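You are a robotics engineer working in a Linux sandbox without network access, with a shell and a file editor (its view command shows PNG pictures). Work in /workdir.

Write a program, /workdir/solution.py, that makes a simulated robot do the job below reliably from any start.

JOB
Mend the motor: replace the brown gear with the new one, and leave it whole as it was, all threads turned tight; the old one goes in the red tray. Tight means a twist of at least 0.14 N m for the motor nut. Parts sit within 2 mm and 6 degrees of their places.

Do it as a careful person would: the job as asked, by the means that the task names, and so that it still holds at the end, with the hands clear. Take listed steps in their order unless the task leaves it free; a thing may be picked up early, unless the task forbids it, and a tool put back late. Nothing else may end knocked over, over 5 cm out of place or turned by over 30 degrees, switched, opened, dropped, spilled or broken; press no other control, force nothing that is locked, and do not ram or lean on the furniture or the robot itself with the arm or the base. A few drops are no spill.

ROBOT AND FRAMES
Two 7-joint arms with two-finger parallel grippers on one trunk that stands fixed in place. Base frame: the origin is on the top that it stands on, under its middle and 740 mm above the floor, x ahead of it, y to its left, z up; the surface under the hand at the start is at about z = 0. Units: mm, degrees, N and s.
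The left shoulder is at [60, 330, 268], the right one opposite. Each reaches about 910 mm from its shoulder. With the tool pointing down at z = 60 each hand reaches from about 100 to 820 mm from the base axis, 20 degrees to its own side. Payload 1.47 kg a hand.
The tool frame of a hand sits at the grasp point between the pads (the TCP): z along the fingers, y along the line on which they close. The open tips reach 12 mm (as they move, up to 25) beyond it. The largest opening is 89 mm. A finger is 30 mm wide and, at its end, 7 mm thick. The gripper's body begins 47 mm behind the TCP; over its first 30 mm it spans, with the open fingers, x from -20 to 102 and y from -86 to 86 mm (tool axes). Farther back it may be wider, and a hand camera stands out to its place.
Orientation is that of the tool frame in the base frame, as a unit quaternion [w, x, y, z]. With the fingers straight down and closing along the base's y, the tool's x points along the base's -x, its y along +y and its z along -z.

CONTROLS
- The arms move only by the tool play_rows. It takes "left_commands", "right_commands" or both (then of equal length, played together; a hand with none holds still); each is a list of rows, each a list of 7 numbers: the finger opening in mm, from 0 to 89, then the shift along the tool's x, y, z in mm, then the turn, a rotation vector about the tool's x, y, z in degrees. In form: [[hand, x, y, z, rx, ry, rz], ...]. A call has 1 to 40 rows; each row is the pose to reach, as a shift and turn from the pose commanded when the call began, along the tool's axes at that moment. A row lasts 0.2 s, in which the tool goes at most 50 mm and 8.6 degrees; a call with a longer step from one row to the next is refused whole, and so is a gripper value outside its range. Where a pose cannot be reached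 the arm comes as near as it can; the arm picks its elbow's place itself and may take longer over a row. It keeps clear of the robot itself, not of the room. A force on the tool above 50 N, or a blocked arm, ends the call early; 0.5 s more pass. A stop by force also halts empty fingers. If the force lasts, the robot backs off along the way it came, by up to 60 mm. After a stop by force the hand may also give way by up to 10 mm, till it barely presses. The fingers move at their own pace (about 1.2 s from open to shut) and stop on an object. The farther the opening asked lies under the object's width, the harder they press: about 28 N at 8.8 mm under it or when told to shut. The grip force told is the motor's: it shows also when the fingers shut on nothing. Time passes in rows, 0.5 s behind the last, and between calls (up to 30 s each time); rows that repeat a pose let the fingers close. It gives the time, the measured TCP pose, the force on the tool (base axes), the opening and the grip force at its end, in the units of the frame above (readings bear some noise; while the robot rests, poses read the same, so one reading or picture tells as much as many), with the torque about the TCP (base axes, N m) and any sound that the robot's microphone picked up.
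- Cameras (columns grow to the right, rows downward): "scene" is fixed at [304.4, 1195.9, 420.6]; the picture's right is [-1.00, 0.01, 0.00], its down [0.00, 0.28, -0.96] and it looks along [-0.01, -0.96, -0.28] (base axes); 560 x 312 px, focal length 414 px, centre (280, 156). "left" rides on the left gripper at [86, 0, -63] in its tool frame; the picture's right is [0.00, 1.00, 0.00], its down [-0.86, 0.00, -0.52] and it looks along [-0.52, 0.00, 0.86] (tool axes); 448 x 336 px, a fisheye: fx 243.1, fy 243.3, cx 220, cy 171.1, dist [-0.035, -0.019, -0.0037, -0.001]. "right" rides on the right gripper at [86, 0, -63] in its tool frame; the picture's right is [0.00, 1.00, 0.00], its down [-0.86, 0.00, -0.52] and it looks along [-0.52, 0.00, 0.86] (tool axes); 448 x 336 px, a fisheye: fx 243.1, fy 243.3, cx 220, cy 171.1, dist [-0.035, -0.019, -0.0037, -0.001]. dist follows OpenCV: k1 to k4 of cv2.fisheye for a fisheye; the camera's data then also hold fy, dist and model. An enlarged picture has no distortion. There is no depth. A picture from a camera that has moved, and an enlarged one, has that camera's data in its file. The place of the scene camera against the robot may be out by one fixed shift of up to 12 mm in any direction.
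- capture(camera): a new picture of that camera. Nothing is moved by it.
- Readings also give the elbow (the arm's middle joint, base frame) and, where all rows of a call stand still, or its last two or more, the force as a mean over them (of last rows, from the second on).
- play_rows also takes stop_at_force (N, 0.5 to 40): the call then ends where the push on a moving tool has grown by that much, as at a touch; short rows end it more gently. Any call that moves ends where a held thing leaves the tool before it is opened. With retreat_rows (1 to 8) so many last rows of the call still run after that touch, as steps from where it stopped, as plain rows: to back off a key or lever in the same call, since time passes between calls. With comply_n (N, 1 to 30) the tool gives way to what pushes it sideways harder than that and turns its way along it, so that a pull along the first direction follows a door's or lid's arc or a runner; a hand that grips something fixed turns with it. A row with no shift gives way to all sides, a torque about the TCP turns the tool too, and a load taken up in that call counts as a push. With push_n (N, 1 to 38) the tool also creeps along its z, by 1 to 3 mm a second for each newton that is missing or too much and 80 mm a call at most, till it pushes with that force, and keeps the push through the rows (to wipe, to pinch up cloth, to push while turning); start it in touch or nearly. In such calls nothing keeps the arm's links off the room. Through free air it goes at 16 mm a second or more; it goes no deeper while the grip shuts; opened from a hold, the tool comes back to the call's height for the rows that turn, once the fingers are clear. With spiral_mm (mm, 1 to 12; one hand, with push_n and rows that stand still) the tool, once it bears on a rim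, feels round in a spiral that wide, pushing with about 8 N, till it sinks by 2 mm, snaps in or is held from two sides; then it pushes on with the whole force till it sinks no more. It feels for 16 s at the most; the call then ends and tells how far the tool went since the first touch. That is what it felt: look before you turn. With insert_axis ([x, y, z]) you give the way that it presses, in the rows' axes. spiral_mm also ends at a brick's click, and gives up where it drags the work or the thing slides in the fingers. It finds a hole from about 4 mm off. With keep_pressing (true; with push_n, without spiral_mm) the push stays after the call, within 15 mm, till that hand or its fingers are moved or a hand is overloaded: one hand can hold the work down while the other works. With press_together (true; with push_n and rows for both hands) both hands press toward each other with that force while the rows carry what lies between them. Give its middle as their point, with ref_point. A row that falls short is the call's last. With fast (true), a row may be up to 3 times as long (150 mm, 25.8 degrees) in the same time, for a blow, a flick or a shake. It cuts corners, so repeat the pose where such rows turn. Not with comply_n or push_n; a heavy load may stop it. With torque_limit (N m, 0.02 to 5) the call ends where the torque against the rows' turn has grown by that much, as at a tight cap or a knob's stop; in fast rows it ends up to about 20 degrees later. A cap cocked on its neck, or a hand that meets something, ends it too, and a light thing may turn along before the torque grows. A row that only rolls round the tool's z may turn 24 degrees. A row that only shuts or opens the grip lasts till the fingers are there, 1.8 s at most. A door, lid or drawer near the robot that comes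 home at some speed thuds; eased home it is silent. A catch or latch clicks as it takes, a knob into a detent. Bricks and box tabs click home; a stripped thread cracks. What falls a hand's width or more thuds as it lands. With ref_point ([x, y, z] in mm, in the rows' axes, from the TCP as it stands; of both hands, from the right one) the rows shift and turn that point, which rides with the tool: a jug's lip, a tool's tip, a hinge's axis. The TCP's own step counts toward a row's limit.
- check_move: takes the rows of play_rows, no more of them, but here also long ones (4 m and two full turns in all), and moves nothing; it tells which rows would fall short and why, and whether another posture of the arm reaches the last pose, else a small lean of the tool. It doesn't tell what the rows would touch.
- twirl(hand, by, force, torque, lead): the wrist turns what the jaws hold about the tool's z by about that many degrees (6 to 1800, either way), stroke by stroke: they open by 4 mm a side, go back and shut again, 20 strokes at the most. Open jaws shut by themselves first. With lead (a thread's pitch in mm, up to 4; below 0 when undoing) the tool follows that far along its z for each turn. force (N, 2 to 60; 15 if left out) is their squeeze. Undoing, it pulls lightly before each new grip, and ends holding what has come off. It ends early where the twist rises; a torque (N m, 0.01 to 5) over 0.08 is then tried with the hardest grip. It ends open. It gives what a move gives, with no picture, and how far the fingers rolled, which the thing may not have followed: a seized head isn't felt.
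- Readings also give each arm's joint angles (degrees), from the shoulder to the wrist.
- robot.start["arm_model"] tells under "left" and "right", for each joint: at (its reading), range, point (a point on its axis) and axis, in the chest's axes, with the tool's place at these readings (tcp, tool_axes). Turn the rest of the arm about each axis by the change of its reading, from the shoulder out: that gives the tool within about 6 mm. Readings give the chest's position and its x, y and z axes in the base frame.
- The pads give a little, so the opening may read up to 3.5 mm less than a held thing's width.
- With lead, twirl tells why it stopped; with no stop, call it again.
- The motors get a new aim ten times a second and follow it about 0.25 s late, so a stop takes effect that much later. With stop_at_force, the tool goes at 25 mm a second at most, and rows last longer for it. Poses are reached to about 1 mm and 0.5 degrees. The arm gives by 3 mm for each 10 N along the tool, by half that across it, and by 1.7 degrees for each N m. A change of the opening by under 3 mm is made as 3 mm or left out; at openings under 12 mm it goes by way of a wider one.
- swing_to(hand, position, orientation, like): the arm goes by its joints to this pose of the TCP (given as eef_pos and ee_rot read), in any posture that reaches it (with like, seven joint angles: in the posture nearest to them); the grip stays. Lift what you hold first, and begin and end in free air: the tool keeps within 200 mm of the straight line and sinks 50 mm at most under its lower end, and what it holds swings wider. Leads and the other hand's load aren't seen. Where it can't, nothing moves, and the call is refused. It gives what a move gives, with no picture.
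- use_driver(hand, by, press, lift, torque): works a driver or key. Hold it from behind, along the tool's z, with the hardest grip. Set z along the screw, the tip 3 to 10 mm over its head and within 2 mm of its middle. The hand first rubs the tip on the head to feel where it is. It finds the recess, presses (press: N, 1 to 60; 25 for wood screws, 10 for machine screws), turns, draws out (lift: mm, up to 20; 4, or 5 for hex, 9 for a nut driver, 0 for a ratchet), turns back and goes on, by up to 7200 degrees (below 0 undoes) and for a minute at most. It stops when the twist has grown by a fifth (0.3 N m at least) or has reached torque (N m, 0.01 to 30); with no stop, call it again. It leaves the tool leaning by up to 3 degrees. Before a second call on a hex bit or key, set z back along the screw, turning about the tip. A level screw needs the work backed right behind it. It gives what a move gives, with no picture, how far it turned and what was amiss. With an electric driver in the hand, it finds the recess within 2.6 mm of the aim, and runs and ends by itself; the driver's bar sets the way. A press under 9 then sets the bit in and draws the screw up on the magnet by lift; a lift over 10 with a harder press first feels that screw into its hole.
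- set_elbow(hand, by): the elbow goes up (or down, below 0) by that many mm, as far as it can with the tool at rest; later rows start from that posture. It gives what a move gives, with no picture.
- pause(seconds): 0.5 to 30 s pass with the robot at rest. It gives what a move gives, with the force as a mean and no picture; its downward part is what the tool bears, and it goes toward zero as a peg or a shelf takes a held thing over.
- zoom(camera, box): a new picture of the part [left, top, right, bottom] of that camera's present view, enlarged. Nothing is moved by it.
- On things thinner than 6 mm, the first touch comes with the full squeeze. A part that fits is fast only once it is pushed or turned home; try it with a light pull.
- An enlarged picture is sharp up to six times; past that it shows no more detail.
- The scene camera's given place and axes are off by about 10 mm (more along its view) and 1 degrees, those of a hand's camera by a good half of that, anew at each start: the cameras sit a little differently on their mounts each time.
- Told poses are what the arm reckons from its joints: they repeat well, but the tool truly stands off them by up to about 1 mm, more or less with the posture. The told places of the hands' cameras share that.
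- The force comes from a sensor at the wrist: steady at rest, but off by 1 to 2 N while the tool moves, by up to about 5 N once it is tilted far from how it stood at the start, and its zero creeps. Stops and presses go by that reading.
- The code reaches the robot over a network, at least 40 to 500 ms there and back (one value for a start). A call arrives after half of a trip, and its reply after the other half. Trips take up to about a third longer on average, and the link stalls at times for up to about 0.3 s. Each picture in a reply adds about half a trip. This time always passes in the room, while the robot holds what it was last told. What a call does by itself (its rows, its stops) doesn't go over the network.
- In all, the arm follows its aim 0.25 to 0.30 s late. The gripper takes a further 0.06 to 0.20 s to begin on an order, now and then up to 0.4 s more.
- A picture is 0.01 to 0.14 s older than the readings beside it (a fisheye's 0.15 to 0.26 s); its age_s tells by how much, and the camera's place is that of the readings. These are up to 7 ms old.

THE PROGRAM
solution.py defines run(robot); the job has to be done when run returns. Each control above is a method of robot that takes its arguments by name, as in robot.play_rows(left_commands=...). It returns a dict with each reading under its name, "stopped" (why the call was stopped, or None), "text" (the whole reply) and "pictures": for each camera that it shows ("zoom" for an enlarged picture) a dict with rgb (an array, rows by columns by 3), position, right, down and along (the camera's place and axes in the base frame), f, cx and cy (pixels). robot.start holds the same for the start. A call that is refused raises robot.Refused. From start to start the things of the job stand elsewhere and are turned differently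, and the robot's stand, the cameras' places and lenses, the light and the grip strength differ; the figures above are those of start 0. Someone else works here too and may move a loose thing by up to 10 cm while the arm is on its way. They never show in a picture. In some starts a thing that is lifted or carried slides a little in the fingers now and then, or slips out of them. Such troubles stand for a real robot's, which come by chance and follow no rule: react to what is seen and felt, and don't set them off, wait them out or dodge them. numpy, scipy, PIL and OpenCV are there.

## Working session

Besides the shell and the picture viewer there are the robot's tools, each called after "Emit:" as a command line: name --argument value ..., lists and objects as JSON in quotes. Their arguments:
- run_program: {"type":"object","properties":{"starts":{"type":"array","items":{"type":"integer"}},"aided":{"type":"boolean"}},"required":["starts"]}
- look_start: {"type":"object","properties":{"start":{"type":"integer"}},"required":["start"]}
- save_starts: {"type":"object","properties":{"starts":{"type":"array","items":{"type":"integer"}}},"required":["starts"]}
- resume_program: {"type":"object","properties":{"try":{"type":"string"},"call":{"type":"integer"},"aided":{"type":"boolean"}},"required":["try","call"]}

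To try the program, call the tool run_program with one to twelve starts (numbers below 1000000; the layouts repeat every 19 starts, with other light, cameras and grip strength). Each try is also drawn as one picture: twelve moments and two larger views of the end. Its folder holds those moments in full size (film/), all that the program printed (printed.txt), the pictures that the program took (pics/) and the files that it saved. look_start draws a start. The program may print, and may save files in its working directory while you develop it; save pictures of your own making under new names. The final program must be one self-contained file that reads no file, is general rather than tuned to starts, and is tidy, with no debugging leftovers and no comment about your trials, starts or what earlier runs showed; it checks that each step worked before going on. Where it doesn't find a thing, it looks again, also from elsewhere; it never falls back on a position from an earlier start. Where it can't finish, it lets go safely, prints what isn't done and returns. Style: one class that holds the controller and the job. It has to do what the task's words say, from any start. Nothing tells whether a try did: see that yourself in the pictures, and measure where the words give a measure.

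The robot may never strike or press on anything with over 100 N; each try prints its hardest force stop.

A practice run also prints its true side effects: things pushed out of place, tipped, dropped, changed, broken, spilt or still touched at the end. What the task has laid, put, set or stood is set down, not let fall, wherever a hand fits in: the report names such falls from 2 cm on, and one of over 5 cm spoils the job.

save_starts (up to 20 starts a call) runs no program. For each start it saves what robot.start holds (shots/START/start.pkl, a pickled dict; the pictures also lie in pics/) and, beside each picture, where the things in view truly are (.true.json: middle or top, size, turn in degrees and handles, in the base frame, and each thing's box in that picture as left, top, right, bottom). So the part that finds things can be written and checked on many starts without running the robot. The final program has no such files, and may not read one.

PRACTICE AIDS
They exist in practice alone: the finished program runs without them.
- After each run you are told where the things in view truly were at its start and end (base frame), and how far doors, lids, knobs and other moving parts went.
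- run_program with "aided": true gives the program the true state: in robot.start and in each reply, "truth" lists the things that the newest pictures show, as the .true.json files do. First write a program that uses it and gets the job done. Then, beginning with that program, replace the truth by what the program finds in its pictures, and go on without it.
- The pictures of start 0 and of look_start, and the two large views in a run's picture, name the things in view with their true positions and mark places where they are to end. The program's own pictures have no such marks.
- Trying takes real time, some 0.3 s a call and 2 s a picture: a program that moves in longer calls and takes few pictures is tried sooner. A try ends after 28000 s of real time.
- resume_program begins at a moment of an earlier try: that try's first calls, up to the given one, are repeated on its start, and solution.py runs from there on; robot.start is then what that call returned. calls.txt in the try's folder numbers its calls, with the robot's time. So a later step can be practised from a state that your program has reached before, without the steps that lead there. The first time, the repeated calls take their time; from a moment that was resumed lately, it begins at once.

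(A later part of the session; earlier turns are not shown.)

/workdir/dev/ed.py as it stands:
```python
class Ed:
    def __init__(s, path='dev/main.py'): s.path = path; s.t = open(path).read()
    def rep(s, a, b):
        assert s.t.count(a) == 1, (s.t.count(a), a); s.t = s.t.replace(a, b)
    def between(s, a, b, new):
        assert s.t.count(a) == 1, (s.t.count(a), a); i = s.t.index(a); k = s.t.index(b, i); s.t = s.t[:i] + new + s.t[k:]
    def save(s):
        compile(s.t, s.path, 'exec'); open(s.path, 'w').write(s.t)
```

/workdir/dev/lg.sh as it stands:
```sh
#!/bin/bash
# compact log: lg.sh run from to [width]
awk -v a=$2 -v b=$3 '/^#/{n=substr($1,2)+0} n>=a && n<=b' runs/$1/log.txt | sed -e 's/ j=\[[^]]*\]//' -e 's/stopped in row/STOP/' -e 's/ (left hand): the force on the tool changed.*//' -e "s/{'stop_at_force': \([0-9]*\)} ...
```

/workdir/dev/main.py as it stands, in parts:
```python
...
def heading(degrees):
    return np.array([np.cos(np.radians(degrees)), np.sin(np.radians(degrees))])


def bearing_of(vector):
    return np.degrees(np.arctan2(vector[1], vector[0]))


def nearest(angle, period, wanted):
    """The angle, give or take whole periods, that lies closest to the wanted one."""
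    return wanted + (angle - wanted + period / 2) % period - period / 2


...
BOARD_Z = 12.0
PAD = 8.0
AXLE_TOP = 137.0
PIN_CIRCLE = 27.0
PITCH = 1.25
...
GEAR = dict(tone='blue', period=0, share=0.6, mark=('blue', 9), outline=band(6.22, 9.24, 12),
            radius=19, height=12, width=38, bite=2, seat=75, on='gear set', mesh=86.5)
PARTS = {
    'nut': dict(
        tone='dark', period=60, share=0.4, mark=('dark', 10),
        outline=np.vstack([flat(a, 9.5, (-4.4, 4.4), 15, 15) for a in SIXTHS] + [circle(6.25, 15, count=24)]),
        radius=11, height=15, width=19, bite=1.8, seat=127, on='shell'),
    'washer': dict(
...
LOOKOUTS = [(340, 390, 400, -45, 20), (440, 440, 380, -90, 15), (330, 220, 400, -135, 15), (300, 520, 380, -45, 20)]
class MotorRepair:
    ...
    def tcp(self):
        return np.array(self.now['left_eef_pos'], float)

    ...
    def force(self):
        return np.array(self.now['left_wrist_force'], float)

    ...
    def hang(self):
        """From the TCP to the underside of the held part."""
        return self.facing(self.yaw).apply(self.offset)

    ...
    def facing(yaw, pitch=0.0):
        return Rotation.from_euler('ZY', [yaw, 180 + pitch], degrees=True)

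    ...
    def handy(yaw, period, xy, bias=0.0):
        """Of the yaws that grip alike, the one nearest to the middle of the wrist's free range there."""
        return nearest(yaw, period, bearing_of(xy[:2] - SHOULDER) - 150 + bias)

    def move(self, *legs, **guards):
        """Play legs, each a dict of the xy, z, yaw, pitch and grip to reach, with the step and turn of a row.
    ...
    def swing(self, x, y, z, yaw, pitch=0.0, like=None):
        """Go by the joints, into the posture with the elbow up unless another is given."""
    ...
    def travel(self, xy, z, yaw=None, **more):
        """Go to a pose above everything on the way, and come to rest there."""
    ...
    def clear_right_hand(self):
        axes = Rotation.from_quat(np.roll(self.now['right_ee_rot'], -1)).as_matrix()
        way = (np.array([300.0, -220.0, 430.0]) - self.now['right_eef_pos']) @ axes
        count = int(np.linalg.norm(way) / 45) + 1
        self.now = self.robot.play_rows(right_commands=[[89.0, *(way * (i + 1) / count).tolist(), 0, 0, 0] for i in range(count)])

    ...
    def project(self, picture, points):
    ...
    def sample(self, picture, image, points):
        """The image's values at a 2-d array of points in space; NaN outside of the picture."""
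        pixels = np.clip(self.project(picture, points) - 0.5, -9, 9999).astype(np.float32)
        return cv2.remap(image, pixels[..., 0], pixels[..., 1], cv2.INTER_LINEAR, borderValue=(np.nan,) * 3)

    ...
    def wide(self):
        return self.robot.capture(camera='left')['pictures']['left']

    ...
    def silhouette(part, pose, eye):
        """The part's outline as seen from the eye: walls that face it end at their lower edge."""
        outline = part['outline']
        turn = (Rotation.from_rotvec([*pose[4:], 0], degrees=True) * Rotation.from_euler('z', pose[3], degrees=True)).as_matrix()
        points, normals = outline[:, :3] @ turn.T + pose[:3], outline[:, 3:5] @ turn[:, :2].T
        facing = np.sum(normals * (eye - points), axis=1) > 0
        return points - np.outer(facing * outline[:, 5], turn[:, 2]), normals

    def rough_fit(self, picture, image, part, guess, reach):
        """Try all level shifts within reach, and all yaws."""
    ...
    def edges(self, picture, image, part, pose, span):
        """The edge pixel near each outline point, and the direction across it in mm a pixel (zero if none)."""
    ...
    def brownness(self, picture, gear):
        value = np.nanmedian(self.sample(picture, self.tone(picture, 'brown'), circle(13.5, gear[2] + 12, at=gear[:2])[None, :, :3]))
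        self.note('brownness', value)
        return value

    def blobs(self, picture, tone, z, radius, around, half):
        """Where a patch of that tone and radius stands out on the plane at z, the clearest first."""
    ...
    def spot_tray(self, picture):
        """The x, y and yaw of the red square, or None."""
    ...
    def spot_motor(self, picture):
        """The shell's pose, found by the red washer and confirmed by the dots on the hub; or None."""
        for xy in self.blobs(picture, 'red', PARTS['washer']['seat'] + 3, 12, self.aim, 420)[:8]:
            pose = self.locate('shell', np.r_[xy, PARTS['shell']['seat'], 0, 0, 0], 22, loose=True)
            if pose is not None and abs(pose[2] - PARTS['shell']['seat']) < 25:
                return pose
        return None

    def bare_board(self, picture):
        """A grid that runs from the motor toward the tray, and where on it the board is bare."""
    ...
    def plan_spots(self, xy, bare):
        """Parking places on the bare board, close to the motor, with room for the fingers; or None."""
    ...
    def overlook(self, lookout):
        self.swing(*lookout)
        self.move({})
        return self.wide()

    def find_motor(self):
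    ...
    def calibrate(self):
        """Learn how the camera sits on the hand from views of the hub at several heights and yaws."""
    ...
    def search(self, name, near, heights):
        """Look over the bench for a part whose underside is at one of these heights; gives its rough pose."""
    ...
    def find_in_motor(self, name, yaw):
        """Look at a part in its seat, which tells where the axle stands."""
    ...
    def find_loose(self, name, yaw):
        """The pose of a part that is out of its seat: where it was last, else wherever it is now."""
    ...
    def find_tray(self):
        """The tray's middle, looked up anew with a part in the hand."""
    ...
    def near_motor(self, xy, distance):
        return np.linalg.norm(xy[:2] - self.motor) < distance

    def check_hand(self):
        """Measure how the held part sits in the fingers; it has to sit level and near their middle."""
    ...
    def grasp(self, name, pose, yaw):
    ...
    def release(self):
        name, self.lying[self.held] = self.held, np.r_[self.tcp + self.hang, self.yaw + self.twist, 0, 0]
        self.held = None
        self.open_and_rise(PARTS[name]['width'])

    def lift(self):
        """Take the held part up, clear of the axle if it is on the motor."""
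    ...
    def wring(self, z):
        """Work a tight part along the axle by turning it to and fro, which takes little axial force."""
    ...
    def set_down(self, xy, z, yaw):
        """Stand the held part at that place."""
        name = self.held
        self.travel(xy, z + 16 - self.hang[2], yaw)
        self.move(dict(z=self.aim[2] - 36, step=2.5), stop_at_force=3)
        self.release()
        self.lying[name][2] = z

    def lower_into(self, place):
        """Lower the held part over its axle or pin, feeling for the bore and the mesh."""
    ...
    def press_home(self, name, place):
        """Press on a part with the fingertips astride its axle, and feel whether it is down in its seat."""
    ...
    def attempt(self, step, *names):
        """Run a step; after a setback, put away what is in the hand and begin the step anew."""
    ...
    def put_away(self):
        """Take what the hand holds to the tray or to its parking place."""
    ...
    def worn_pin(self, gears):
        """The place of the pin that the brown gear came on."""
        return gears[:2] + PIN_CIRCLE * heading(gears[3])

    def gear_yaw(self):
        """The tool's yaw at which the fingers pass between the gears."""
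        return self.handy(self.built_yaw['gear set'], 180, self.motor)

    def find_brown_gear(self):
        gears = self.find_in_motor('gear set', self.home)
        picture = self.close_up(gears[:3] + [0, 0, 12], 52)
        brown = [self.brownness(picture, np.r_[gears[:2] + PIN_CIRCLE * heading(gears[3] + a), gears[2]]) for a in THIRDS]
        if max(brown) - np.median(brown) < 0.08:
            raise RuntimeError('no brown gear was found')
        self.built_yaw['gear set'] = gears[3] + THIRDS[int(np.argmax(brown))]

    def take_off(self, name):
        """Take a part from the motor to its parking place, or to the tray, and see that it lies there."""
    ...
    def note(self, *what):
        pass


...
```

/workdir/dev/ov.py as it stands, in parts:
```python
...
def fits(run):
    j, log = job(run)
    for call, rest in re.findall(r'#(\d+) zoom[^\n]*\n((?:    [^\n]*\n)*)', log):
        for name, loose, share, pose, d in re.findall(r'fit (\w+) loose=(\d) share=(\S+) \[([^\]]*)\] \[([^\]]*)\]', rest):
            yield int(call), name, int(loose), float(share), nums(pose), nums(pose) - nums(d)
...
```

View /tmp/m.png

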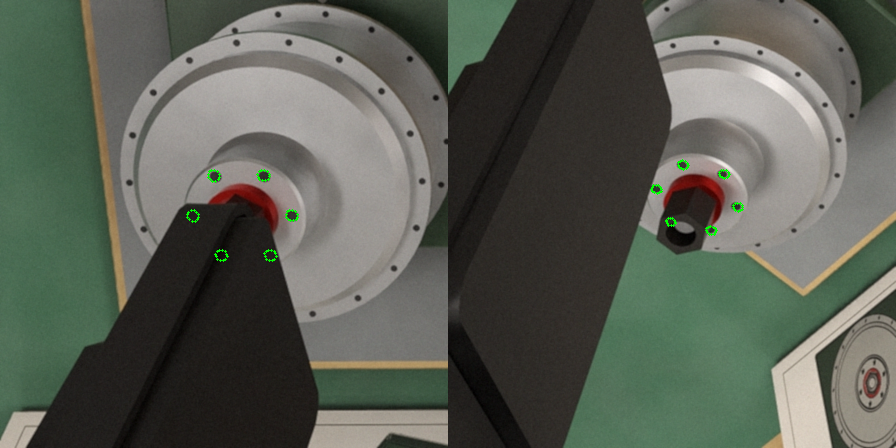

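```bash
cd /workdir && python3 - <<'EOF'
import sys; sys.path.insert(0, 'dev')
from ed import Ed
e = Ed()
e.rep("# underside (bite), that of the underside in the motor (seat) and where teeth or pins meet (mesh).\n",
      "# underside (bite), that of the underside in the motor (seat) and where teeth or pins meet (mesh).\n# The round parts have facets; turned by that angle (facet) off a corner, the fingers lie flat on two.\n")
e.rep("radius=12.5, height=5, width=25, bite=0.7, seat=122", "radius=12.5, height=5, width=23.2, facet=22.5, bite=0.7, seat=122")
e.rep("radius=60, height=78, width=44, bite=62,", "radius=60, height=78, width=42.5, facet=15, bite=62,")
e.rep("radius=14, height=8, width=28, bite=0.7,", "radius=14, height=8, width=27, facet=15, bite=0.7,")
e.rep("radius=35, height=14, width=22, bite=4.5,", "radius=35, height=14, width=20.3, facet=22.5, bite=7.4,")
e.rep("share=0.5, mark=('dark', 7),", "share=0.5, mark=('stain', 13),")
e.rep("LOOKOUTS = [(340, 390, 400, -45, 20), (440, 440, 380, -90, 15), (330, 220, 400, -135, 15), (300, 520, 380, -45, 20)]",
      "LOOKOUTS = [(420, 310, 400, -45, 20), (330, 250, 400, -135, 15), (450, 450, 380, -135, 15), (300, 430, 400, -45, 20)]")
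e.between("    def tone(picture, name):", "    def wide(self)", '''    def tone(picture, name):
        """How red, blue, brown, dark or other than light grey (stain) each pixel is, whatever the light."""
        colour = cv2.GaussianBlur(picture['rgb'].astype(np.float32), (0, 0), 0.8)
        (r, g, b), total = cv2.split(colour), colour.sum(axis=2) + 30
        if name == 'dark':
            return -0.3 * np.log(colour.max(axis=2) + 8)
        if name == 'stain':
            return np.ptp(colour, axis=2) / total - 0.3 * np.log(g + 8)
        return {'red': r - np.maximum(g, b), 'blue': b - (r + 2 * g) / 3, 'brown': r - b}[name] / total

''')
e.between("    def edges(self", "    def brownness(self", '''    def edges(self, picture, image, part, pose, span, grain):
        """The edge pixel near each outline point, and the direction across it in grains a pixel (zero if none)."""
        points, normals = self.silhouette(part, pose, picture['position'])
        normals = grain * normals
        steps = np.arange(-span - 0.3, span + 0.31, 0.05)
        profile = self.sample(picture, image, points[:, None] + steps[:, None] * normals[:, None])
        windows = np.lib.stride_tricks.sliding_window_view(np.nan_to_num(-np.diff(profile)), 12, axis=1)
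        first = windows.sum(axis=2).argmax(axis=1)
        slopes = windows[np.arange(len(points)), first]
        weights = np.maximum(slopes, 0) ** 2 + 1e-12
        points = points + normals * (steps[first] + 0.05 * weights @ (np.arange(12) + 0.5) / weights.sum(axis=1))[:, None]
        pixels = self.project(picture, points)
        across = (self.project(picture, points + np.cross([0, 0, 0.1], normals)) - pixels)[:, ::-1] * [1, -1]
        per_grain = 10 * np.sum(across * (self.project(picture, points + 0.1 * normals) - pixels), axis=1)
        return pixels, across * ((slopes.sum(axis=1) > 0.07) / (per_grain + 1e-12))[:, None]

    def fit(self, picture, name, guess, reach, loose):
        """The pose at which the outline lies best on the picture's edges, and the share of it that does.

        A loose fit finds height and lean too. Lengths across edges count in grains: a mm, or more from afar.
        """
        part = PARTS[name]
        image = self.tone(picture, part['tone'])
        pose = self.rough_fit(picture, image, part, guess, reach)
        free = np.diag([1, 1, loose, part['period'] > 0, loose, loose]).astype(float)
        grain = max(1.0, np.linalg.norm(pose[:3] + [0, 0, part['height']] - picture['position']) / 190)

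        def misfit(change):
            points, _ = self.silhouette(part, pose + free @ change, picture['position'])
            return np.r_[np.sum((self.project(picture, points) - pixels) * across, axis=1), 0.01 * change]

        for span in (1.4 / grain, 0.8, 0.4):
            pixels, across = self.edges(picture, image, part, pose, span, grain)
            result = least_squares(misfit, np.zeros(6), loss='cauchy', f_scale=span / 4)
            pose = pose + free @ result.x
        share = np.mean((np.abs(result.fun[:-6]) < 0.2) & across.any(axis=1))
        self.note(f'fit {name} loose={int(loose)} share={share:.2f}', pose, pose - guess)
        return pose, share

    def locate(self, name, guess, reach, loose=False):
        """A part's pose from a close-up, or None. Even a loose part is taken as level at the guessed height if that fits."""
        part = PARTS[name]
        size = np.linalg.norm(part['outline'][:, :2], axis=1).max()
        picture = self.close_up(guess[:3] + [0, 0, part['outline'][:, 2].mean()], size + reach + 2)
        pose, share = self.fit(picture, name, np.r_[guess[:4], 0, 0], reach, False)
        if loose:
            free, better = self.fit(picture, name, guess, reach, True)
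            if better > share + (-0.05 if abs(free[2] - guess[2]) > 2.5 else 0.15):
                pose, share = free, better
        if share < part['share'] or part is GEAR and (self.brownness(picture, pose) > 0.11) != (name == 'brown gear'):
            return None
        return pose

''')
e.rep("turns = [np.round(heading(a) * (radius + 9) / 1.5)", "turns = [np.round(heading(a) * (2 * radius + 2) / 1.5)")
e.between("    def spot_motor(self", "    def bare_board(self", "")
e.between("    def find_motor(self", "    def calibrate(self", '''    def find_motor(self):
        seat = PARTS['shell']['seat']
        for pose in self.search('shell', np.array([380.0, 320.0, seat, 0.0]), [seat], LOOKOUTS):
            self.motor, self.home = pose[:2], self.handy(0, 1, pose, 40)
            if self.calibrate():
                return
        raise RuntimeError('the motor was not found')

    def survey(self):
        """Find the tray, the new gear and room to park the other parts."""
        for lookout in LOOKOUTS:
            picture = self.overlook(lookout)
            self.tray = self.spot_tray(picture)
            if self.tray is None:
                continue
            self.home = self.handy(bearing_of(self.tray[:2] - self.motor), 180, self.motor)
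            xy, bare = self.bare_board(picture)
            self.spots = self.plan_spots(xy, bare)
            board = cv2.convexHull(xy[bare].astype(np.float32))
            gears = [at for at in self.blobs(picture, 'blue', BOARD_Z + PAD + 12, 9, self.tray, 300)
                     if cv2.pointPolygonTest(board, at.tolist(), True) > 10]
            self.note('survey', self.motor, self.tray, self.home, gears[:1], self.spots and np.ravel(list(self.spots.values())))
            if self.spots and gears:
                self.spots['new gear'] = np.r_[gears[0], BOARD_Z + PAD]
                self.lying['new gear'] = np.r_[self.spots['new gear'], 0, 0, 0]
                return
        raise RuntimeError('the tray, the new gear or room to park the parts was not found')

''')
e.rep("""                fits &= (xy - spots['shell']) @ heading(self.home + 180) > 82""", """                fits &= (xy - spots['shell'][:2]) @ heading(self.home + 180) > 82""")
e.rep("""            spots[name] = xy[fits][cost[fits].argmin()]
            bare &= np.linalg.norm(xy - spots[name], axis=2) > radius + 3
""", """            spots[name] = np.r_[xy[fits][cost[fits].argmin()], BOARD_Z]
            bare &= np.linalg.norm(xy - spots[name][:2], axis=2) > radius + 3
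""")
e.rep("((0, 250, 0), (55, 195, 0)", "((0, 300, 0), (55, 195, 0)")
e.rep("""            pose = self.fit(picture, 'shell', guess, 14, loose=True)
            if pose is None:
                return False
""", """            pose, share = self.fit(picture, 'shell', guess, 18, loose=True)
            if share < shell['share'] or abs(pose[2] - shell['seat']) > 20:
                return False
""")
e.between("    def search(self", "    def find_in_motor(self", '''    def search(self, name, near, heights, lookouts=None):
        """Look over the bench for a part whose underside is at about one of these heights; yields rough poses."""
        part = PARTS[name]
        tone, radius = part['mark']
        reach = PIN_CIRCLE + 8 if name in ('gear set', 'retainer') else radius + 9
        others = [pose for other, pose in self.lying.items() if other != name]
        for lookout in lookouts or [(*(near[:2] - 40 * heading(self.home + 180)), 300, self.home, 10)] + LOOKOUTS:
            picture = self.overlook(lookout)
            eye, top = picture['position'], heights[0] + part['height']
            spots = [np.r_[xy, top] for xy in self.blobs(picture, tone, top, radius, near, 300)
                     if all(np.linalg.norm(xy - pose[:2]) > 12 for pose in others)]
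            for spot in spots[:6]:
                close_up = self.close_up(spot, reach + min(part['radius'], 20))
                for z in heights:
                    at = eye + (spot - eye) * (z + part['height'] - eye[2]) / (top - eye[2])
                    pose, share = self.fit(close_up, name, np.r_[at[:2], z, near[3], 0, 0], reach, True)
                    if share >= part['share'] and abs(pose[2] - z) < 25 and np.hypot(*pose[4:]) < 25:
                        yield pose
                        break
                if np.linalg.norm(self.aim - lookout[:3]) > 1:
                    self.overlook(lookout)

''')
e.rep("tone='blue', period=120, share=0.3, mark=('blue', 9), height=12, seat=75,", "tone='blue', period=120, share=0.3, mark=('blue', 9), radius=46, height=12, seat=75,")
e.rep("""        seat, turn = PARTS[name]['seat'], self.built_yaw.get(name, yaw)
""", """        seat, turn = PARTS[name]['seat'], self.built_yaw.get(name, self.home)
""")
e.rep("""        self.offset, self.twist = self.facing(self.yaw).inv().apply(pose[:3] - self.tcp), pose[3] - self.yaw
        self.note('offset', self.offset)
""", """        seen = self.facing(self.yaw).inv().apply(pose[:3] - self.tcp)
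        self.note('offset', seen, self.offset, pose[3] - self.yaw - self.twist)
        if np.linalg.norm(seen - self.offset) < 1.6:
            seen[0] = (seen[0] + self.offset[0]) / 2
        self.offset, self.twist = seen, pose[3] - self.yaw
""")
e.rep("grip=part['width'] + 10), {}, dict(z=z + min", "grip=part['width'] + 12), {}, dict(z=z + min")
e.rep("""        if self.grip > 0 or abs(self.now['left_gripper_width'] - part['width']) > 2:""", """        if self.grip > 0 or abs(self.now['left_gripper_width'] - part['width']) > 2.5:""")
e.rep("""        self.held, self.offset, self.twist = name, np.array([0, 0, self.tcp[2] - pose[2]]), pose[3] - yaw
""", """        self.held, self.twist = name, pose[3] - yaw
        self.offset = self.facing(yaw).inv().apply(pose[:3] - self.tcp) * [1, 0, 1]
""")
e.rep("""        if self.held == 'bearing' and self.near_motor(self.aim, 5):
            self.wring(clear)
""", """        if self.held == 'nut' and self.near_motor(self.aim, 5):
            self.unscrew()
        elif self.held == 'bearing' and self.near_motor(self.aim, 5):
            self.wring(clear)
""")
e.rep("""    def set_down(self, xy, z, yaw):
        \"\"\"Stand the held part at that place.\"\"\"
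        name = self.held
        self.travel(xy, z + 16 - self.hang[2], yaw)
        self.move(dict(z=self.aim[2] - 36, step=2.5), stop_at_force=3)
        self.release()
        self.lying[name][2] = z
""", """    def set_down(self, place):
        \"\"\"Stand the held part at that place.\"\"\"
        name = self.held
        self.travel(place, place[2] + 16 - self.hang[2], self.grip_yaw(name))
        self.move(dict(z=self.aim[2] - 36, step=2.5), stop_at_force=3)
        self.release()
        self.lying[name][2] = place[2]
""")
e.rep("stop_at_force=32 if name == 'bearing' else 8)", "stop_at_force=8)")
e.between("    def put_away(self", "    def worn_pin(self", '''    def put_away(self):
        """Take what the hand holds to the tray or to its parking place."""
        if self.held:
            self.lift()
            self.set_down(np.r_[self.find_tray(), BOARD_Z + 4] if self.held == 'brown gear' else self.spots[self.held])

    def grip_yaw(self, name):
        """The tool's yaw for a part that is turned as in the motor: flat on its facets, or between the gears."""
        if PARTS[name] is GEAR:
            return self.handy(self.built_yaw['gear set'], 180, self.motor)
        return self.home + PARTS[name].get('facet', 0)

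    def pick_up(self, name):
        """Take a part that is out of its seat."""
        part, yaw = PARTS[name], self.grip_yaw(name)
        pose = self.find_loose(name, yaw)
        if name == 'nut':
            yaw = nearest(pose[3] - 90, 60, yaw)
        elif part['period']:
            yaw += nearest(pose[3] - self.built_yaw[name], part['period'], 0)
        self.grasp(name, pose, yaw)
        self.lift()

    def regrip(self, xy, yaw):
        """The legs that let go of the nut, turn back and grip it anew."""
        return [dict(grip=PARTS['nut']['width'] + 9), dict(xy=xy), dict(yaw=yaw), dict(grip=0)]

    def unscrew(self):
        """Undo the held nut by half turns, with a light pull after each, until it lifts off."""
        start = self.handy(self.yaw, 60, self.motor, -100)
        xy, z, legs = self.motor, self.aim[2], self.regrip(self.motor, start) if abs(self.yaw - start) > 1 else []
        for _ in range(24):
            z += PITCH / 2
            self.move(*legs, dict(z=z, yaw=start + 180), dict(z=z + 2.5), {})
            if self.force[2] > -3 and self.move(dict(z=z + 14, step=4), stop_at_force=7):
                self.twist = nearest(self.twist, 60, 90)
                return
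            xy = xy + 0.05 * self.force[:2]
            legs = [dict(z=z)] + self.regrip(xy, start)
        self.release()
        raise RuntimeError('the nut did not come off')

    def screw_down(self, start):
        """Run the held nut down its thread by half turns, until it meets the washer."""
        xy, z, legs = self.aim[:2], self.aim[2] - 1, []
        for stroke in range(20):
            z -= PITCH / 2
            near_seat = z + self.hang[2] < PARTS['nut']['seat'] + 1
            if legs:
                self.move(*legs)
            if not self.move(dict(z=z, yaw=start - 180, turn=9 if near_seat else 23.5), torque_limit=0.12):
                self.note('nut seated', stroke, self.yaw, self.tcp[2] + self.hang[2])
                if near_seat or stroke > 0 and self.tighten(xy, start):
                    return self.tighten(xy, start) if near_seat else True
            xy = xy + 0.05 * self.force[:2]
            legs = self.regrip(xy, start)
        return False

    def tighten(self, xy, start):
        """Turn on in small steps. Tells whether the twist has reached TIGHT and stays there."""
        yaw = nearest(self.yaw, 60, start - 50)
        self.move(*self.regrip(xy, yaw), {})
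        width, twists = self.now['left_gripper_width'], []
        for turned in np.arange(2.5, 60, 2.5):
            self.move(dict(yaw=yaw - turned))
            twists.append(self.now['left_moment'][2])
            if len(twists) > 2 and (np.mean(twists[-3:]) > TIGHT or self.now['left_gripper_width'] > width + 1):
                break
        self.note('twists', twists, self.now['left_gripper_width'] - width)
        return np.mean(twists[-3:]) > 0.8 * TIGHT

    # ------------------------------------------------------------------ the job

''')
e.rep("""                if near_seat or stroke > 0 and self.tighten(xy, start):
                    return self.tighten(xy, start) if near_seat else True
""", """                if self.tighten(xy, start):
                    return True
                start = nearest(self.yaw, 60, start)
""")
e.rep("PITCH = 1.25\n", "PITCH = 1.25\nTIGHT = 0.26    # N m, with a good margin over the 0.14 that the nut needs\n")
e.between("    def gear_yaw(self", "    def find_brown_gear(self", "")
e.between("    def take_off(self", "    def note(self", '''    def take_off(self, name):
        """Take a part from the motor to its parking place, or to the tray, and see that it lies there."""
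        part, yaw = PARTS[name], self.grip_yaw(name)
        if name not in self.lying:
            if part is GEAR or name == 'retainer':
                gears = self.find_in_motor('gear set', yaw)
                pose = np.r_[self.worn_pin(gears) if part is GEAR else gears[:2], part['seat'], gears[3:]]
                self.built_yaw[name] = pose[3]
            elif name == 'nut':
                pose = self.find_in_motor(name, self.yaw)
                yaw = self.handy(pose[3] - 90, 60, self.motor, -100)
            else:
                pose = self.find_in_motor(name, yaw)
            self.grasp(name, pose, yaw)
            self.put_away()
        for _ in range(2):
            pose = self.find_loose(name, self.grip_yaw(name))
            goal = self.tray if part is GEAR else self.spots[name]
            if np.linalg.norm(pose[:2] - goal[:2]) < 25 and pose[2] < BOARD_Z + 12:
                return
            self.pick_up(name)
            self.put_away()
        raise RuntimeError(f'the {name} did not stay where it was put')

    def put_on(self, name):
        """Fetch a part, fit it to the motor and feel that it is home."""
        part = PARTS[name]
        yaw = self.handy(self.home, 1, self.motor, 75) if name == 'nut' else self.grip_yaw(name)
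        self.pick_up(name)
        under = self.find_in_motor(part['on'], yaw)
        self.check_hand()
        if name in ('retainer', 'shell'):
            self.move(dict(yaw=nearest((under[3] if name == 'retainer' else self.built_yaw[name]) - self.twist, part['period'], yaw)))
        place = np.r_[self.worn_pin(under) if part is GEAR else under[:2], part['seat']]
        self.move(dict(xy=place[:2] - self.hang[:2], step=20), {})
        done = True
        if name in ('bearing', 'nut'):
            self.move(dict(z=AXLE_TOP - 8 - self.hang[2], step=3), stop_at_force=4)
            self.note('touch', name, self.tcp[2] + self.hang[2])
        if name == 'nut':
            done = self.screw_down(yaw)
        elif name == 'bearing':
            for deeper in (2, 6):
                self.wring(place[2] - self.hang[2] - deeper)
            self.move(dict(z=self.tcp[2]))
        else:
            self.lower_into(place)
        self.release()
        self.press_home(name, place)
        if not done:
            raise RuntimeError('the nut did not turn tight')
        del self.lying[name]

    def mend(self):
        self.clear_right_hand()
        self.find_motor()
        self.survey()
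        for name in ('nut', 'washer', 'shell', 'bearing', 'retainer'):
            self.attempt(self.take_off, name)
        self.attempt(self.find_brown_gear)
        self.attempt(self.take_off, 'brown gear')
        self.attempt(self.put_on, 'new gear')
        self.swing(*self.motor, 200, self.home)
        for name in ('retainer', 'bearing', 'shell', 'washer', 'nut'):
            self.attempt(self.put_on, name)
        self.travel(self.motor + 120 * heading(self.home + 180), 300, self.home)

''')
e.rep("""        if abs(proud) > 1.5:
            self.lying[name][:3] = place + [0, 0, max(proud, 0)]
            raise RuntimeError(f'the {name} did not sit in its place')
        del self.lying[name]
""", """        self.lying[name][:3] = place + [0, 0, max(proud, 0)]
        if abs(proud) > 1.5:
            raise RuntimeError(f'the {name} did not sit in its place')
""")
e.rep("""                pose = self.find_in_motor(name, self.yaw)
                yaw = self.handy(""", """                pose = self.find_in_motor(name, yaw)
                yaw = self.handy(""")
e.save()
EOF
cat dev/main.py dev/hook.py > solution.py; grep -n "set_down\|gear_yaw\|undo_nut\|spot_motor" dev/main.py
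```

```text
624:    def set_down(self, place):
680:            self.set_down(np.r_[self.find_tray(), BOARD_Z + 4] if self.held == 'brown gear' else self.spots[self.held])
```

Emit:
run_program --starts '[0,3,5,12,14,16]' --aided true

```text
start 0: the program ran to its end; ended at 572 s after 248 calls; force stops 0; side effects: none; picture: runs/025_start0/film.png
truly, at the start (base frame, mm): gear middle [416.0, 496.0, 26.0], turned -135.0 degrees; motor shell middle [227.0, 261.0, 83.0], turned -135.0 degrees; red axle washer middle [227.0, 261.0, 124.0], turned -135.0 degrees; motor nut middle [227.0, 261.0, 134.0], turned -135.0 degrees; red tray top [504.0, 549.0, 16.0], turned -135.0 degrees; hub motor leaflet middle [363.0, 42.0, 133.0], turned -134.0 degrees; red tray middle [504.0, 549.0, 24.0], turned -135.0 degrees; motor parts board middle [373.0, 362.0, 10.0], turned -135.0 degrees; motor core middle [227.0, 261.0, 74.0], turned -135.0 degrees
truly, at the end (base frame, mm): gear middle [208.0, 279.0, 81.0], turned -134.0 degrees; gear middle [253.0, 268.0, 81.0], turned -135.0 degrees; blue gear retainer middle [222.0, 265.0, 94.0], turned -135.0 degrees; axle bearing middle [227.0, 260.0, 105.0], turned -139.0 degrees; motor shell middle [227.0, 260.0, 83.0], turned -135.0 degrees; red axle washer middle [227.0, 261.0, 124.0], turned -135.0 degrees; motor nut middle [227.0, 261.0, 134.0], turned 45.0 degrees; brown gear middle [506.0, 548.0, 22.0], turned -135.0 degrees; red tray top [504.0, 549.0, 16.0], turned -135.0 degrees; motor core middle [227.0, 261.0, 74.0], turned -135.0 degrees; motor parts board middle [373.0, 362.0, 10.0], turned -135.0 degrees; hub motor leaflet middle [363.0, 42.0, 133.0], turned -134.0 degrees; red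 tray middle [504.0, 549.0, 24.0], turned -135.0 degrees

start 3: the program ran to its end; ended at 464 s after 436 calls; force stops 0; side effects: none; picture: runs/025_start3/film.png
truly, at the start (base frame, mm): gear middle [416.0, 426.0, 26.0], turned -135.0 degrees; motor shell middle [227.0, 190.0, 83.0], turned -135.0 degrees; red axle washer middle [227.0, 190.0, 124.0], turned -135.0 degrees; motor nut middle [227.0, 190.0, 134.0], turned -135.0 degrees; red tray top [504.0, 479.0, 16.0], turned -135.0 degrees; hub motor leaflet middle [446.0, 43.0, 133.0], turned -134.0 degrees; red tray middle [504.0, 479.0, 24.0], turned -135.0 degrees; motor parts board middle [373.0, 291.0, 10.0], turned -135.0 degrees; motor core middle [227.0, 190.0, 74.0], turned -135.0 degrees
truly, at the end (base frame, mm): gear middle [416.0, 426.0, 26.0], turned -135.0 degrees; motor shell middle [227.0, 190.0, 83.0], turned -135.0 degrees; red axle washer middle [227.0, 190.0, 124.0], turned -135.0 degrees; motor nut middle [227.0, 190.0, 134.0], turned -135.0 degrees; red tray top [504.0, 479.0, 16.0], turned -135.0 degrees; motor parts board middle [373.0, 291.0, 10.0], turned -135.0 degrees; red tray middle [504.0, 479.0, 24.0], turned -135.0 degrees; motor core middle [227.0, 190.0, 74.0], turned -135.0 degrees
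Setback: the nut was not found in the motor
Setback: the nut was not found in the motor
Setback: the nut was not found in the motor
Setback: the nut was not found in the motor
Setback: the nut was not found in the motor
Setback: the nut was not found in the motor
FAILED RuntimeError('the nut was not found in the motor') 436

start 5: the program ran to its end; ended at 725 s after 319 calls; force stops 0; side effects: none; picture: runs/025_start5/film.png
truly, at the start (base frame, mm): gear middle [486.0, 426.0, 26.0], turned -135.0 degrees; motor shell middle [298.0, 190.0, 83.0], turned -135.0 degrees; red axle washer middle [298.0, 190.0, 124.0], turned -135.0 degrees; motor nut middle [298.0, 190.0, 134.0], turned -135.0 degrees; red tray top [575.0, 479.0, 16.0], turned -135.0 degrees; hub motor leaflet middle [501.0, 34.0, 133.0], turned -135.0 degrees; motor core middle [298.0, 190.0, 74.0], turned -135.0 degrees; red tray middle [575.0, 479.0, 24.0], turned -135.0 degrees
truly, at the end (base frame, mm): gear middle [279.0, 209.0, 81.0], turned -134.0 degrees; gear middle [324.0, 197.0, 81.0], turned -135.0 degrees; blue gear retainer middle [293.0, 195.0, 94.0], turned -135.0 degrees; axle bearing middle [298.0, 190.0, 105.0], turned -136.0 degrees; motor shell middle [298.0, 190.0, 83.0], turned -134.0 degrees; red axle washer middle [298.0, 190.0, 124.0], turned -135.0 degrees; motor nut middle [298.0, 190.0, 134.0], turned 39.0 degrees; brown gear middle [576.0, 480.0, 22.0], turned -135.0 degrees; red tray top [575.0, 479.0, 16.0], turned -135.0 degrees; motor core middle [298.0, 190.0, 74.0], turned -135.0 degrees; motor parts board middle [444.0, 291.0, 10.0], turned -135.0 degrees; hub motor leaflet middle [503.0, 27.0, 133.0], turned -133.0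 degrees; red tray middle [575.0, 479.0, 24.0], turned -135.0 degrees
Setback: the arm was stopped on its way

start 12: the program ran to its end; ended at 116 s after 98 calls; force stops 0; side effects: none; picture: runs/025_start12/film.png
truly, at the start (base frame, mm): gear middle [416.0, 497.0, 26.0], turned -135.0 degrees; motor shell middle [227.0, 261.0, 83.0], turned -135.0 degrees; red axle washer middle [227.0, 261.0, 124.0], turned -135.0 degrees; motor nut middle [227.0, 261.0, 134.0], turned -135.0 degrees; red tray top [504.0, 550.0, 16.0], turned -135.0 degrees; hub motor leaflet middle [400.0, 86.0, 133.0], turned -136.0 degrees; motor parts board middle [373.0, 362.0, 10.0], turned -135.0 degrees; red tray middle [504.0, 550.0, 24.0], turned -135.0 degrees; motor core middle [227.0, 261.0, 74.0], turned -135.0 degrees
truly, at the end (base frame, mm): gear middle [416.0, 497.0, 26.0], turned -135.0 degrees; motor shell middle [227.0, 261.0, 83.0], turned -135.0 degrees; red axle washer middle [227.0, 261.0, 124.0], turned -135.0 degrees; motor nut middle [227.0, 261.0, 134.0], turned -135.0 degrees; red tray top [504.0, 550.0, 16.0], turned -135.0 degrees; red t-shirt middle [-225.0, -24.0, 30.0], its own corners (two of the hem, then the upper outer ends) [[-108.0, -38.0, 3.0], [-230.0, 33.0, 2.0], [-241.0, 16.0, 14.0], [-174.0, -91.0, 1.0]], the middle of its top edge [-292.0, -6.0, 5.0], 19% lying open; motor core middle [227.0, 261.0, 74.0], turned -135.0 degrees; hub motor leaflet middle [400.0, 86.0, 133.0], turned -136.0 degrees
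Setback: the arm was stopped on its way
Setback: the arm was stopped on its way
Setback: the arm was stopped on its way
Setback: the arm was stopped on its way
Setback: the arm was stopped on its way
Setback: the arm was stopped on its way
FAILED RuntimeError('the arm was stopped on its way') 98

start 14: the program ran to its end; ended at 150 s after 115 calls; force stops 0; side effects: none; picture: runs/025_start14/film.png
truly, at the start (base frame, mm): gear middle [416.0, 426.0, 26.0], turned -135.0 degrees; motor shell middle [227.0, 190.0, 83.0], turned -135.0 degrees; red axle washer middle [227.0, 190.0, 124.0], turned -135.0 degrees; motor nut middle [227.0, 190.0, 134.0], turned -135.0 degrees; red tray top [504.0, 479.0, 16.0], turned -135.0 degrees; hub motor leaflet middle [438.0, 44.0, 133.0], turned -136.0 degrees; motor parts board middle [373.0, 291.0, 10.0], turned -135.0 degrees; motor core middle [227.0, 190.0, 74.0], turned -135.0 degrees; red tray middle [504.0, 479.0, 24.0], turned -135.0 degrees
truly, at the end (base frame, mm): gear middle [416.0, 426.0, 26.0], turned -135.0 degrees; motor shell middle [227.0, 190.0, 83.0], turned -135.0 degrees; red axle washer middle [227.0, 190.0, 124.0], turned -135.0 degrees; motor nut middle [227.0, 190.0, 134.0], turned -135.0 degrees; red tray top [504.0, 479.0, 16.0], turned -135.0 degrees; motor core middle [227.0, 190.0, 74.0], turned -135.0 degrees; motor parts board middle [373.0, 291.0, 10.0], turned -135.0 degrees; red tray middle [504.0, 479.0, 24.0], turned -135.0 degrees
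Setback: the nut was not found in the motor
Setback: the arm was stopped on its way
Setback: the arm was stopped on its way
Setback: it found no way there; nothing moved
Setback: it found no way there; nothing moved
Setback: it found no way there; nothing moved
FAILED Refused('it found no way there; nothing moved') 112

start 16: the program ran to its end; ended at 846 s after 488 calls; force stops 0; side effects: none; picture: runs/025_start16/film.png
truly, at the start (base frame, mm): gear middle [416.0, 426.0, 26.0], turned -135.0 degrees; motor shell middle [227.0, 190.0, 83.0], turned -135.0 degrees; red axle washer middle [227.0, 190.0, 124.0], turned -135.0 degrees; motor nut middle [227.0, 190.0, 134.0], turned -135.0 degrees; red tray top [504.0, 479.0, 16.0], turned -135.0 degrees; hub motor leaflet middle [438.0, 40.0, 133.0], turned -137.0 degrees; red tray middle [504.0, 479.0, 24.0], turned -135.0 degrees; motor core middle [227.0, 190.0, 74.0], turned -135.0 degrees; motor parts board middle [373.0, 291.0, 10.0], turned -135.0 degrees
truly, at the end (base frame, mm): motor shell middle [225.0, 193.0, 83.0], turned -134.0 degrees; red axle washer middle [224.0, 193.0, 124.0], turned -9.0 degrees; motor nut middle [224.0, 193.0, 134.0], turned 28.0 degrees; brown gear middle [506.0, 478.0, 22.0], turned -133.0 degrees; red tray top [504.0, 479.0, 16.0], turned -135.0 degrees; motor core middle [224.0, 193.0, 74.0], turned -134.0 degrees; motor parts board middle [374.0, 291.0, 10.0], turned -135.0 degrees; hub motor leaflet middle [438.0, 40.0, 133.0], turned -137.0 degrees; red tray middle [504.0, 479.0, 24.0], turned -135.0 degrees
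Setback: the nut was not found in the motor
Setback: the nut was not found in the motor
Setback: the nut was not found in the motor
Setback: the retainer slipped out of the fingers
Setback: the washer slipped out of the fingers
```

```bash
cd /workdir; for s in 3 12 14 16; do echo == $s; grep -E "calibration|survey|fit nut" runs/025_start$s/log.txt | head -5 | sed 's/  */ /g' | cut -c1-170; done; echo; dev/lg.sh 025_start12 1 26 220 | grep -v "fit\|zoom" | tail -12; echo; for s in 0 5 16; do echo == $s; grep -E "nut seated|twists|proud|lowered|SETBACK|touch " runs/025_start$s/log.txt | sed 's/  */ /g' | tr '\n' ';' | cut -c1-1500; echo; done
```

```text
== 3
 calibration [ -7.78 1.65 1.56 0.45 -0.27 0.01 227.02 189.71] [ 0.01 -0.03 -0.13 0.01 0.01 0.07 -0.03 0.09 -0.02 -0.02 -0.05 0.09]
 survey [227.02 189.71] [504.2 478. 45. ] -133.87 [[414.2 427. ]] [370.11 249.08 12. 382.25 351.16 12. 431.26 304.03 12. 451.89 334.14 12. 513.33 374.95 12. ]
 fit nut loose=0 share=0.18 [ 228.97 193.06 127. -154.79 0. 0. ] [ 1.95 3.35 0. -20.92 0. 0. ]
 fit nut loose=0 share=0.24 [ 228.94 192.56 127. -153.55 0. 0. ] [ 1.91 2.84 0. -19.67 0. 0. ]
 fit nut loose=1 share=0.21 [ 179.42 -114.25 129.66 -76.26 -20.62 -19.41] [ 3.39 -12.96 2.66 57.61 -20.62 -19.41]
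== 12
 calibration [ 2.91 2.93 -4.68 0.29 -0.3 0.01 226.25 261.42] [-0.04 -0.03 -0.23 0.06 0.02 0.21 -0.01 -0.06 0.13 0. 0.08 -0.13]
 survey [226.25 261.42] [500.5 549.1 45. ] -133.63 [[413.5 498.1]] [368.16 323.32 12. 381.31 424.08 12. 431.98 375.78 12. 451.03 407.35 12. 510.91 446.98 12. ]
 fit nut loose=0 share=0.28 [ 229.24 263.38 127. -118.66 0. 0. ] [ 2.99 1.96 0. 14.97 0. 0. ]
 fit nut loose=0 share=0.19 [ 229.72 262.78 127. -123.69 0. 0. ] [3.47 1.37 0. 9.94 0. 0. ]
 fit nut loose=1 share=0.04 [ 152.68 -11.36 128.01 -134.78 23.56 84.13] [ 4.43 21.23 1.01 -1.15 23.56 84.13]
== 14
 calibration [ -2.32 3.32 -0.96 -0.37 0.82 -0.18 227.57 189.8 ] [ 0.1 -0.02 0.11 -0.18 -0.09 -0.03 0.08 -0.07 0.22 -0. 0.19 -0.3 ]
 survey [227.57 189.8 ] [503.9 477.2 45. ] -133.88 [[415.4 424.7]] [368.73 252.93 12. 380.87 355.01 12. 431.28 309.33 12. 451.9 339.44 12. 480.85 306.06 12. ]
 fit nut loose=0 share=0.18 [ 229.05 193.03 127. -148.43 0. 0. ] [ 1.48 3.23 0. -14.56 0. 0. ]
 fit nut loose=0 share=0.26 [229.96 192.53 127. -97.99 0. 0. ] [ 2.39 2.73 0. 35.88 0. 0. ]
 fit nut loose=1 share=0.11 [ 165.84 -103.94 124.8 -140.4 -12.52 5.57] [ -0.23 -2.74 -2.2 -6.52 -12.52 5.57]
== 16
 calibration [ -3.61 -3.52 -11.06 0.28 -0.21 -0.63 226.95 190.15] [-0.03 0.02 -0.42 -0.14 -0.02 0.31 0.15 0.06 -0.01 0. -0.07 0.08]
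 survey [226.95 190.15] [502.5 477.8 45. ] -133.77 [[415.5 423.8]] [370.82 247.82 12. 381.33 351.31 12. 431.87 302.88 12. 451. 334.41 12. 558.26 411.69 12. ]
 fit nut loose=0 share=0.17 [ 229.07 193.12 127. -100.54 0. 0. ] [ 2.13 2.97 0. 33.23 0. 0. ]
 fit nut loose=0 share=0.21 [ 229.79 191.81 127. -116.61 0. 0. ] [ 2.84 1.66 0. 17.16 0. 0. ]
 fit nut loose=1 share=0.08 [ 155.62 -84.21 135.78 -172.71 -12.92 32.37] [ -0.83 16.64 8.78 -38.94 -12.92 32.37]

#12 t=17.6 play p=[187.1, 221.6, 194.8] y=-132.8 F=[-0.1, -0.3, 0.1] Mz=0.01 w=88.8 
#14 t=19.9 play p=[224.0, 261.2, 177.7] y=-132.8 F=[-0.3, -0.2, 0.0] Mz=0.0 w=88.8 
#16 t=23.1 play p=[224.0, 261.7, 177.8] y=86.8 F=[-0.3, 0.1, 0.4] Mz=0.0 w=88.8 
 calibration [ 2.91 2.93 -4.68 0.29 -0.3 0.01 226.25 261.42] [-0.04 -0.03 -0.23 0.06 0.02 0.21 -0.01 -0.06 0.13 0. 0.08 -0.13]
#18 t=28.6 swin {'position': [420.0, 310.0, 400.0]} p=[420.2, 310.6, 399.8] y=-44.9 F=[-0.3, 0.0, 0.6] Mz=0.0 w=88.8 
#19 t=29.4 play p=[420.1, 310.3, 399.8] y=-45.0 F=[-0.6, -0.2, 0.7] Mz=-0.01 w=88.8 
#20 capture 
 survey [226.25 261.42] [500.5 549.1 45. ] -133.63 [[413.5 498.1]] [368.16 323.32 12. 381.31 424.08 12. 431.98 375.78 12. 451.03 407.35 12. 510.91 446.98 12. ]
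#21 t=33.1 play p=[207.1, 241.6, 181.8] y=-133.7 F=[-0.1, -0.3, 0.4] Mz=0.0 w=88.8 
#23 t=35.3 play p=[207.5, 242.2, 221.6] y=-133.7 F=[-0.1, -0.3, 0.2] Mz=0.0 w=88.8 
#25 t=37.1 swin {'position': [198.64702977568055, 232.46321036451198, 300.0]} p=[198.3, 232.6, 300.0] y=-133.5 F=[0.1, -0.1, 0.2] Mz=0.0 w=88.8 
#26 t=38.0 play p=[198.4, 232.6, 299.9] y=-133.5 F=[0.0, -0.1, 0.2] Mz=0.0 w=88.8 

== 0
 lowered 0.0; proud new gear 0.18; lowered 0.2; proud retainer 0.23; touch bearing 134.4; proud bearing 0.43; lowered 0.2; proud shell 0.28; lowered -1.75; proud washer 0.43; touch nut 134.6; nut seated 11 -276.89 126.9; twists [0.14 0.17 0.29 0.42] 0.3; proud nut 0.13;

== 5
 SETBACK the arm was stopped on its way; lowered 0.2; proud new gear 0.18; lowered 0.3; proud retainer 0.03; touch bearing 133.7; proud bearing 0.23; lowered 0.0; proud shell 0.18; lowered 0.1; proud washer 0.03; touch nut 134.7; nut seated 11 -285.11 126.9; twists [0.2 0.28 0.38] 0.0; proud nut 0.03;

== 16
 SETBACK the nut was not found in the motor; SETBACK the nut was not found in the motor; SETBACK the nut was not found in the motor; SETBACK the retainer slipped out of the fingers; lowered 0.1; proud new gear -0.32; lowered -1.7; proud retainer -0.27; touch bearing 133.1; proud bearing -0.27; lowered -0.1; proud shell -0.52; SETBACK the washer slipped out of the fingers; lowered 11.9; lowered -0.7; proud washer -0.27; touch nut 134.1; nut seated 11 -293.51 125.2; twists [0.24 0.21 0.25 0.36] 0.0; proud nut -0.77;
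```

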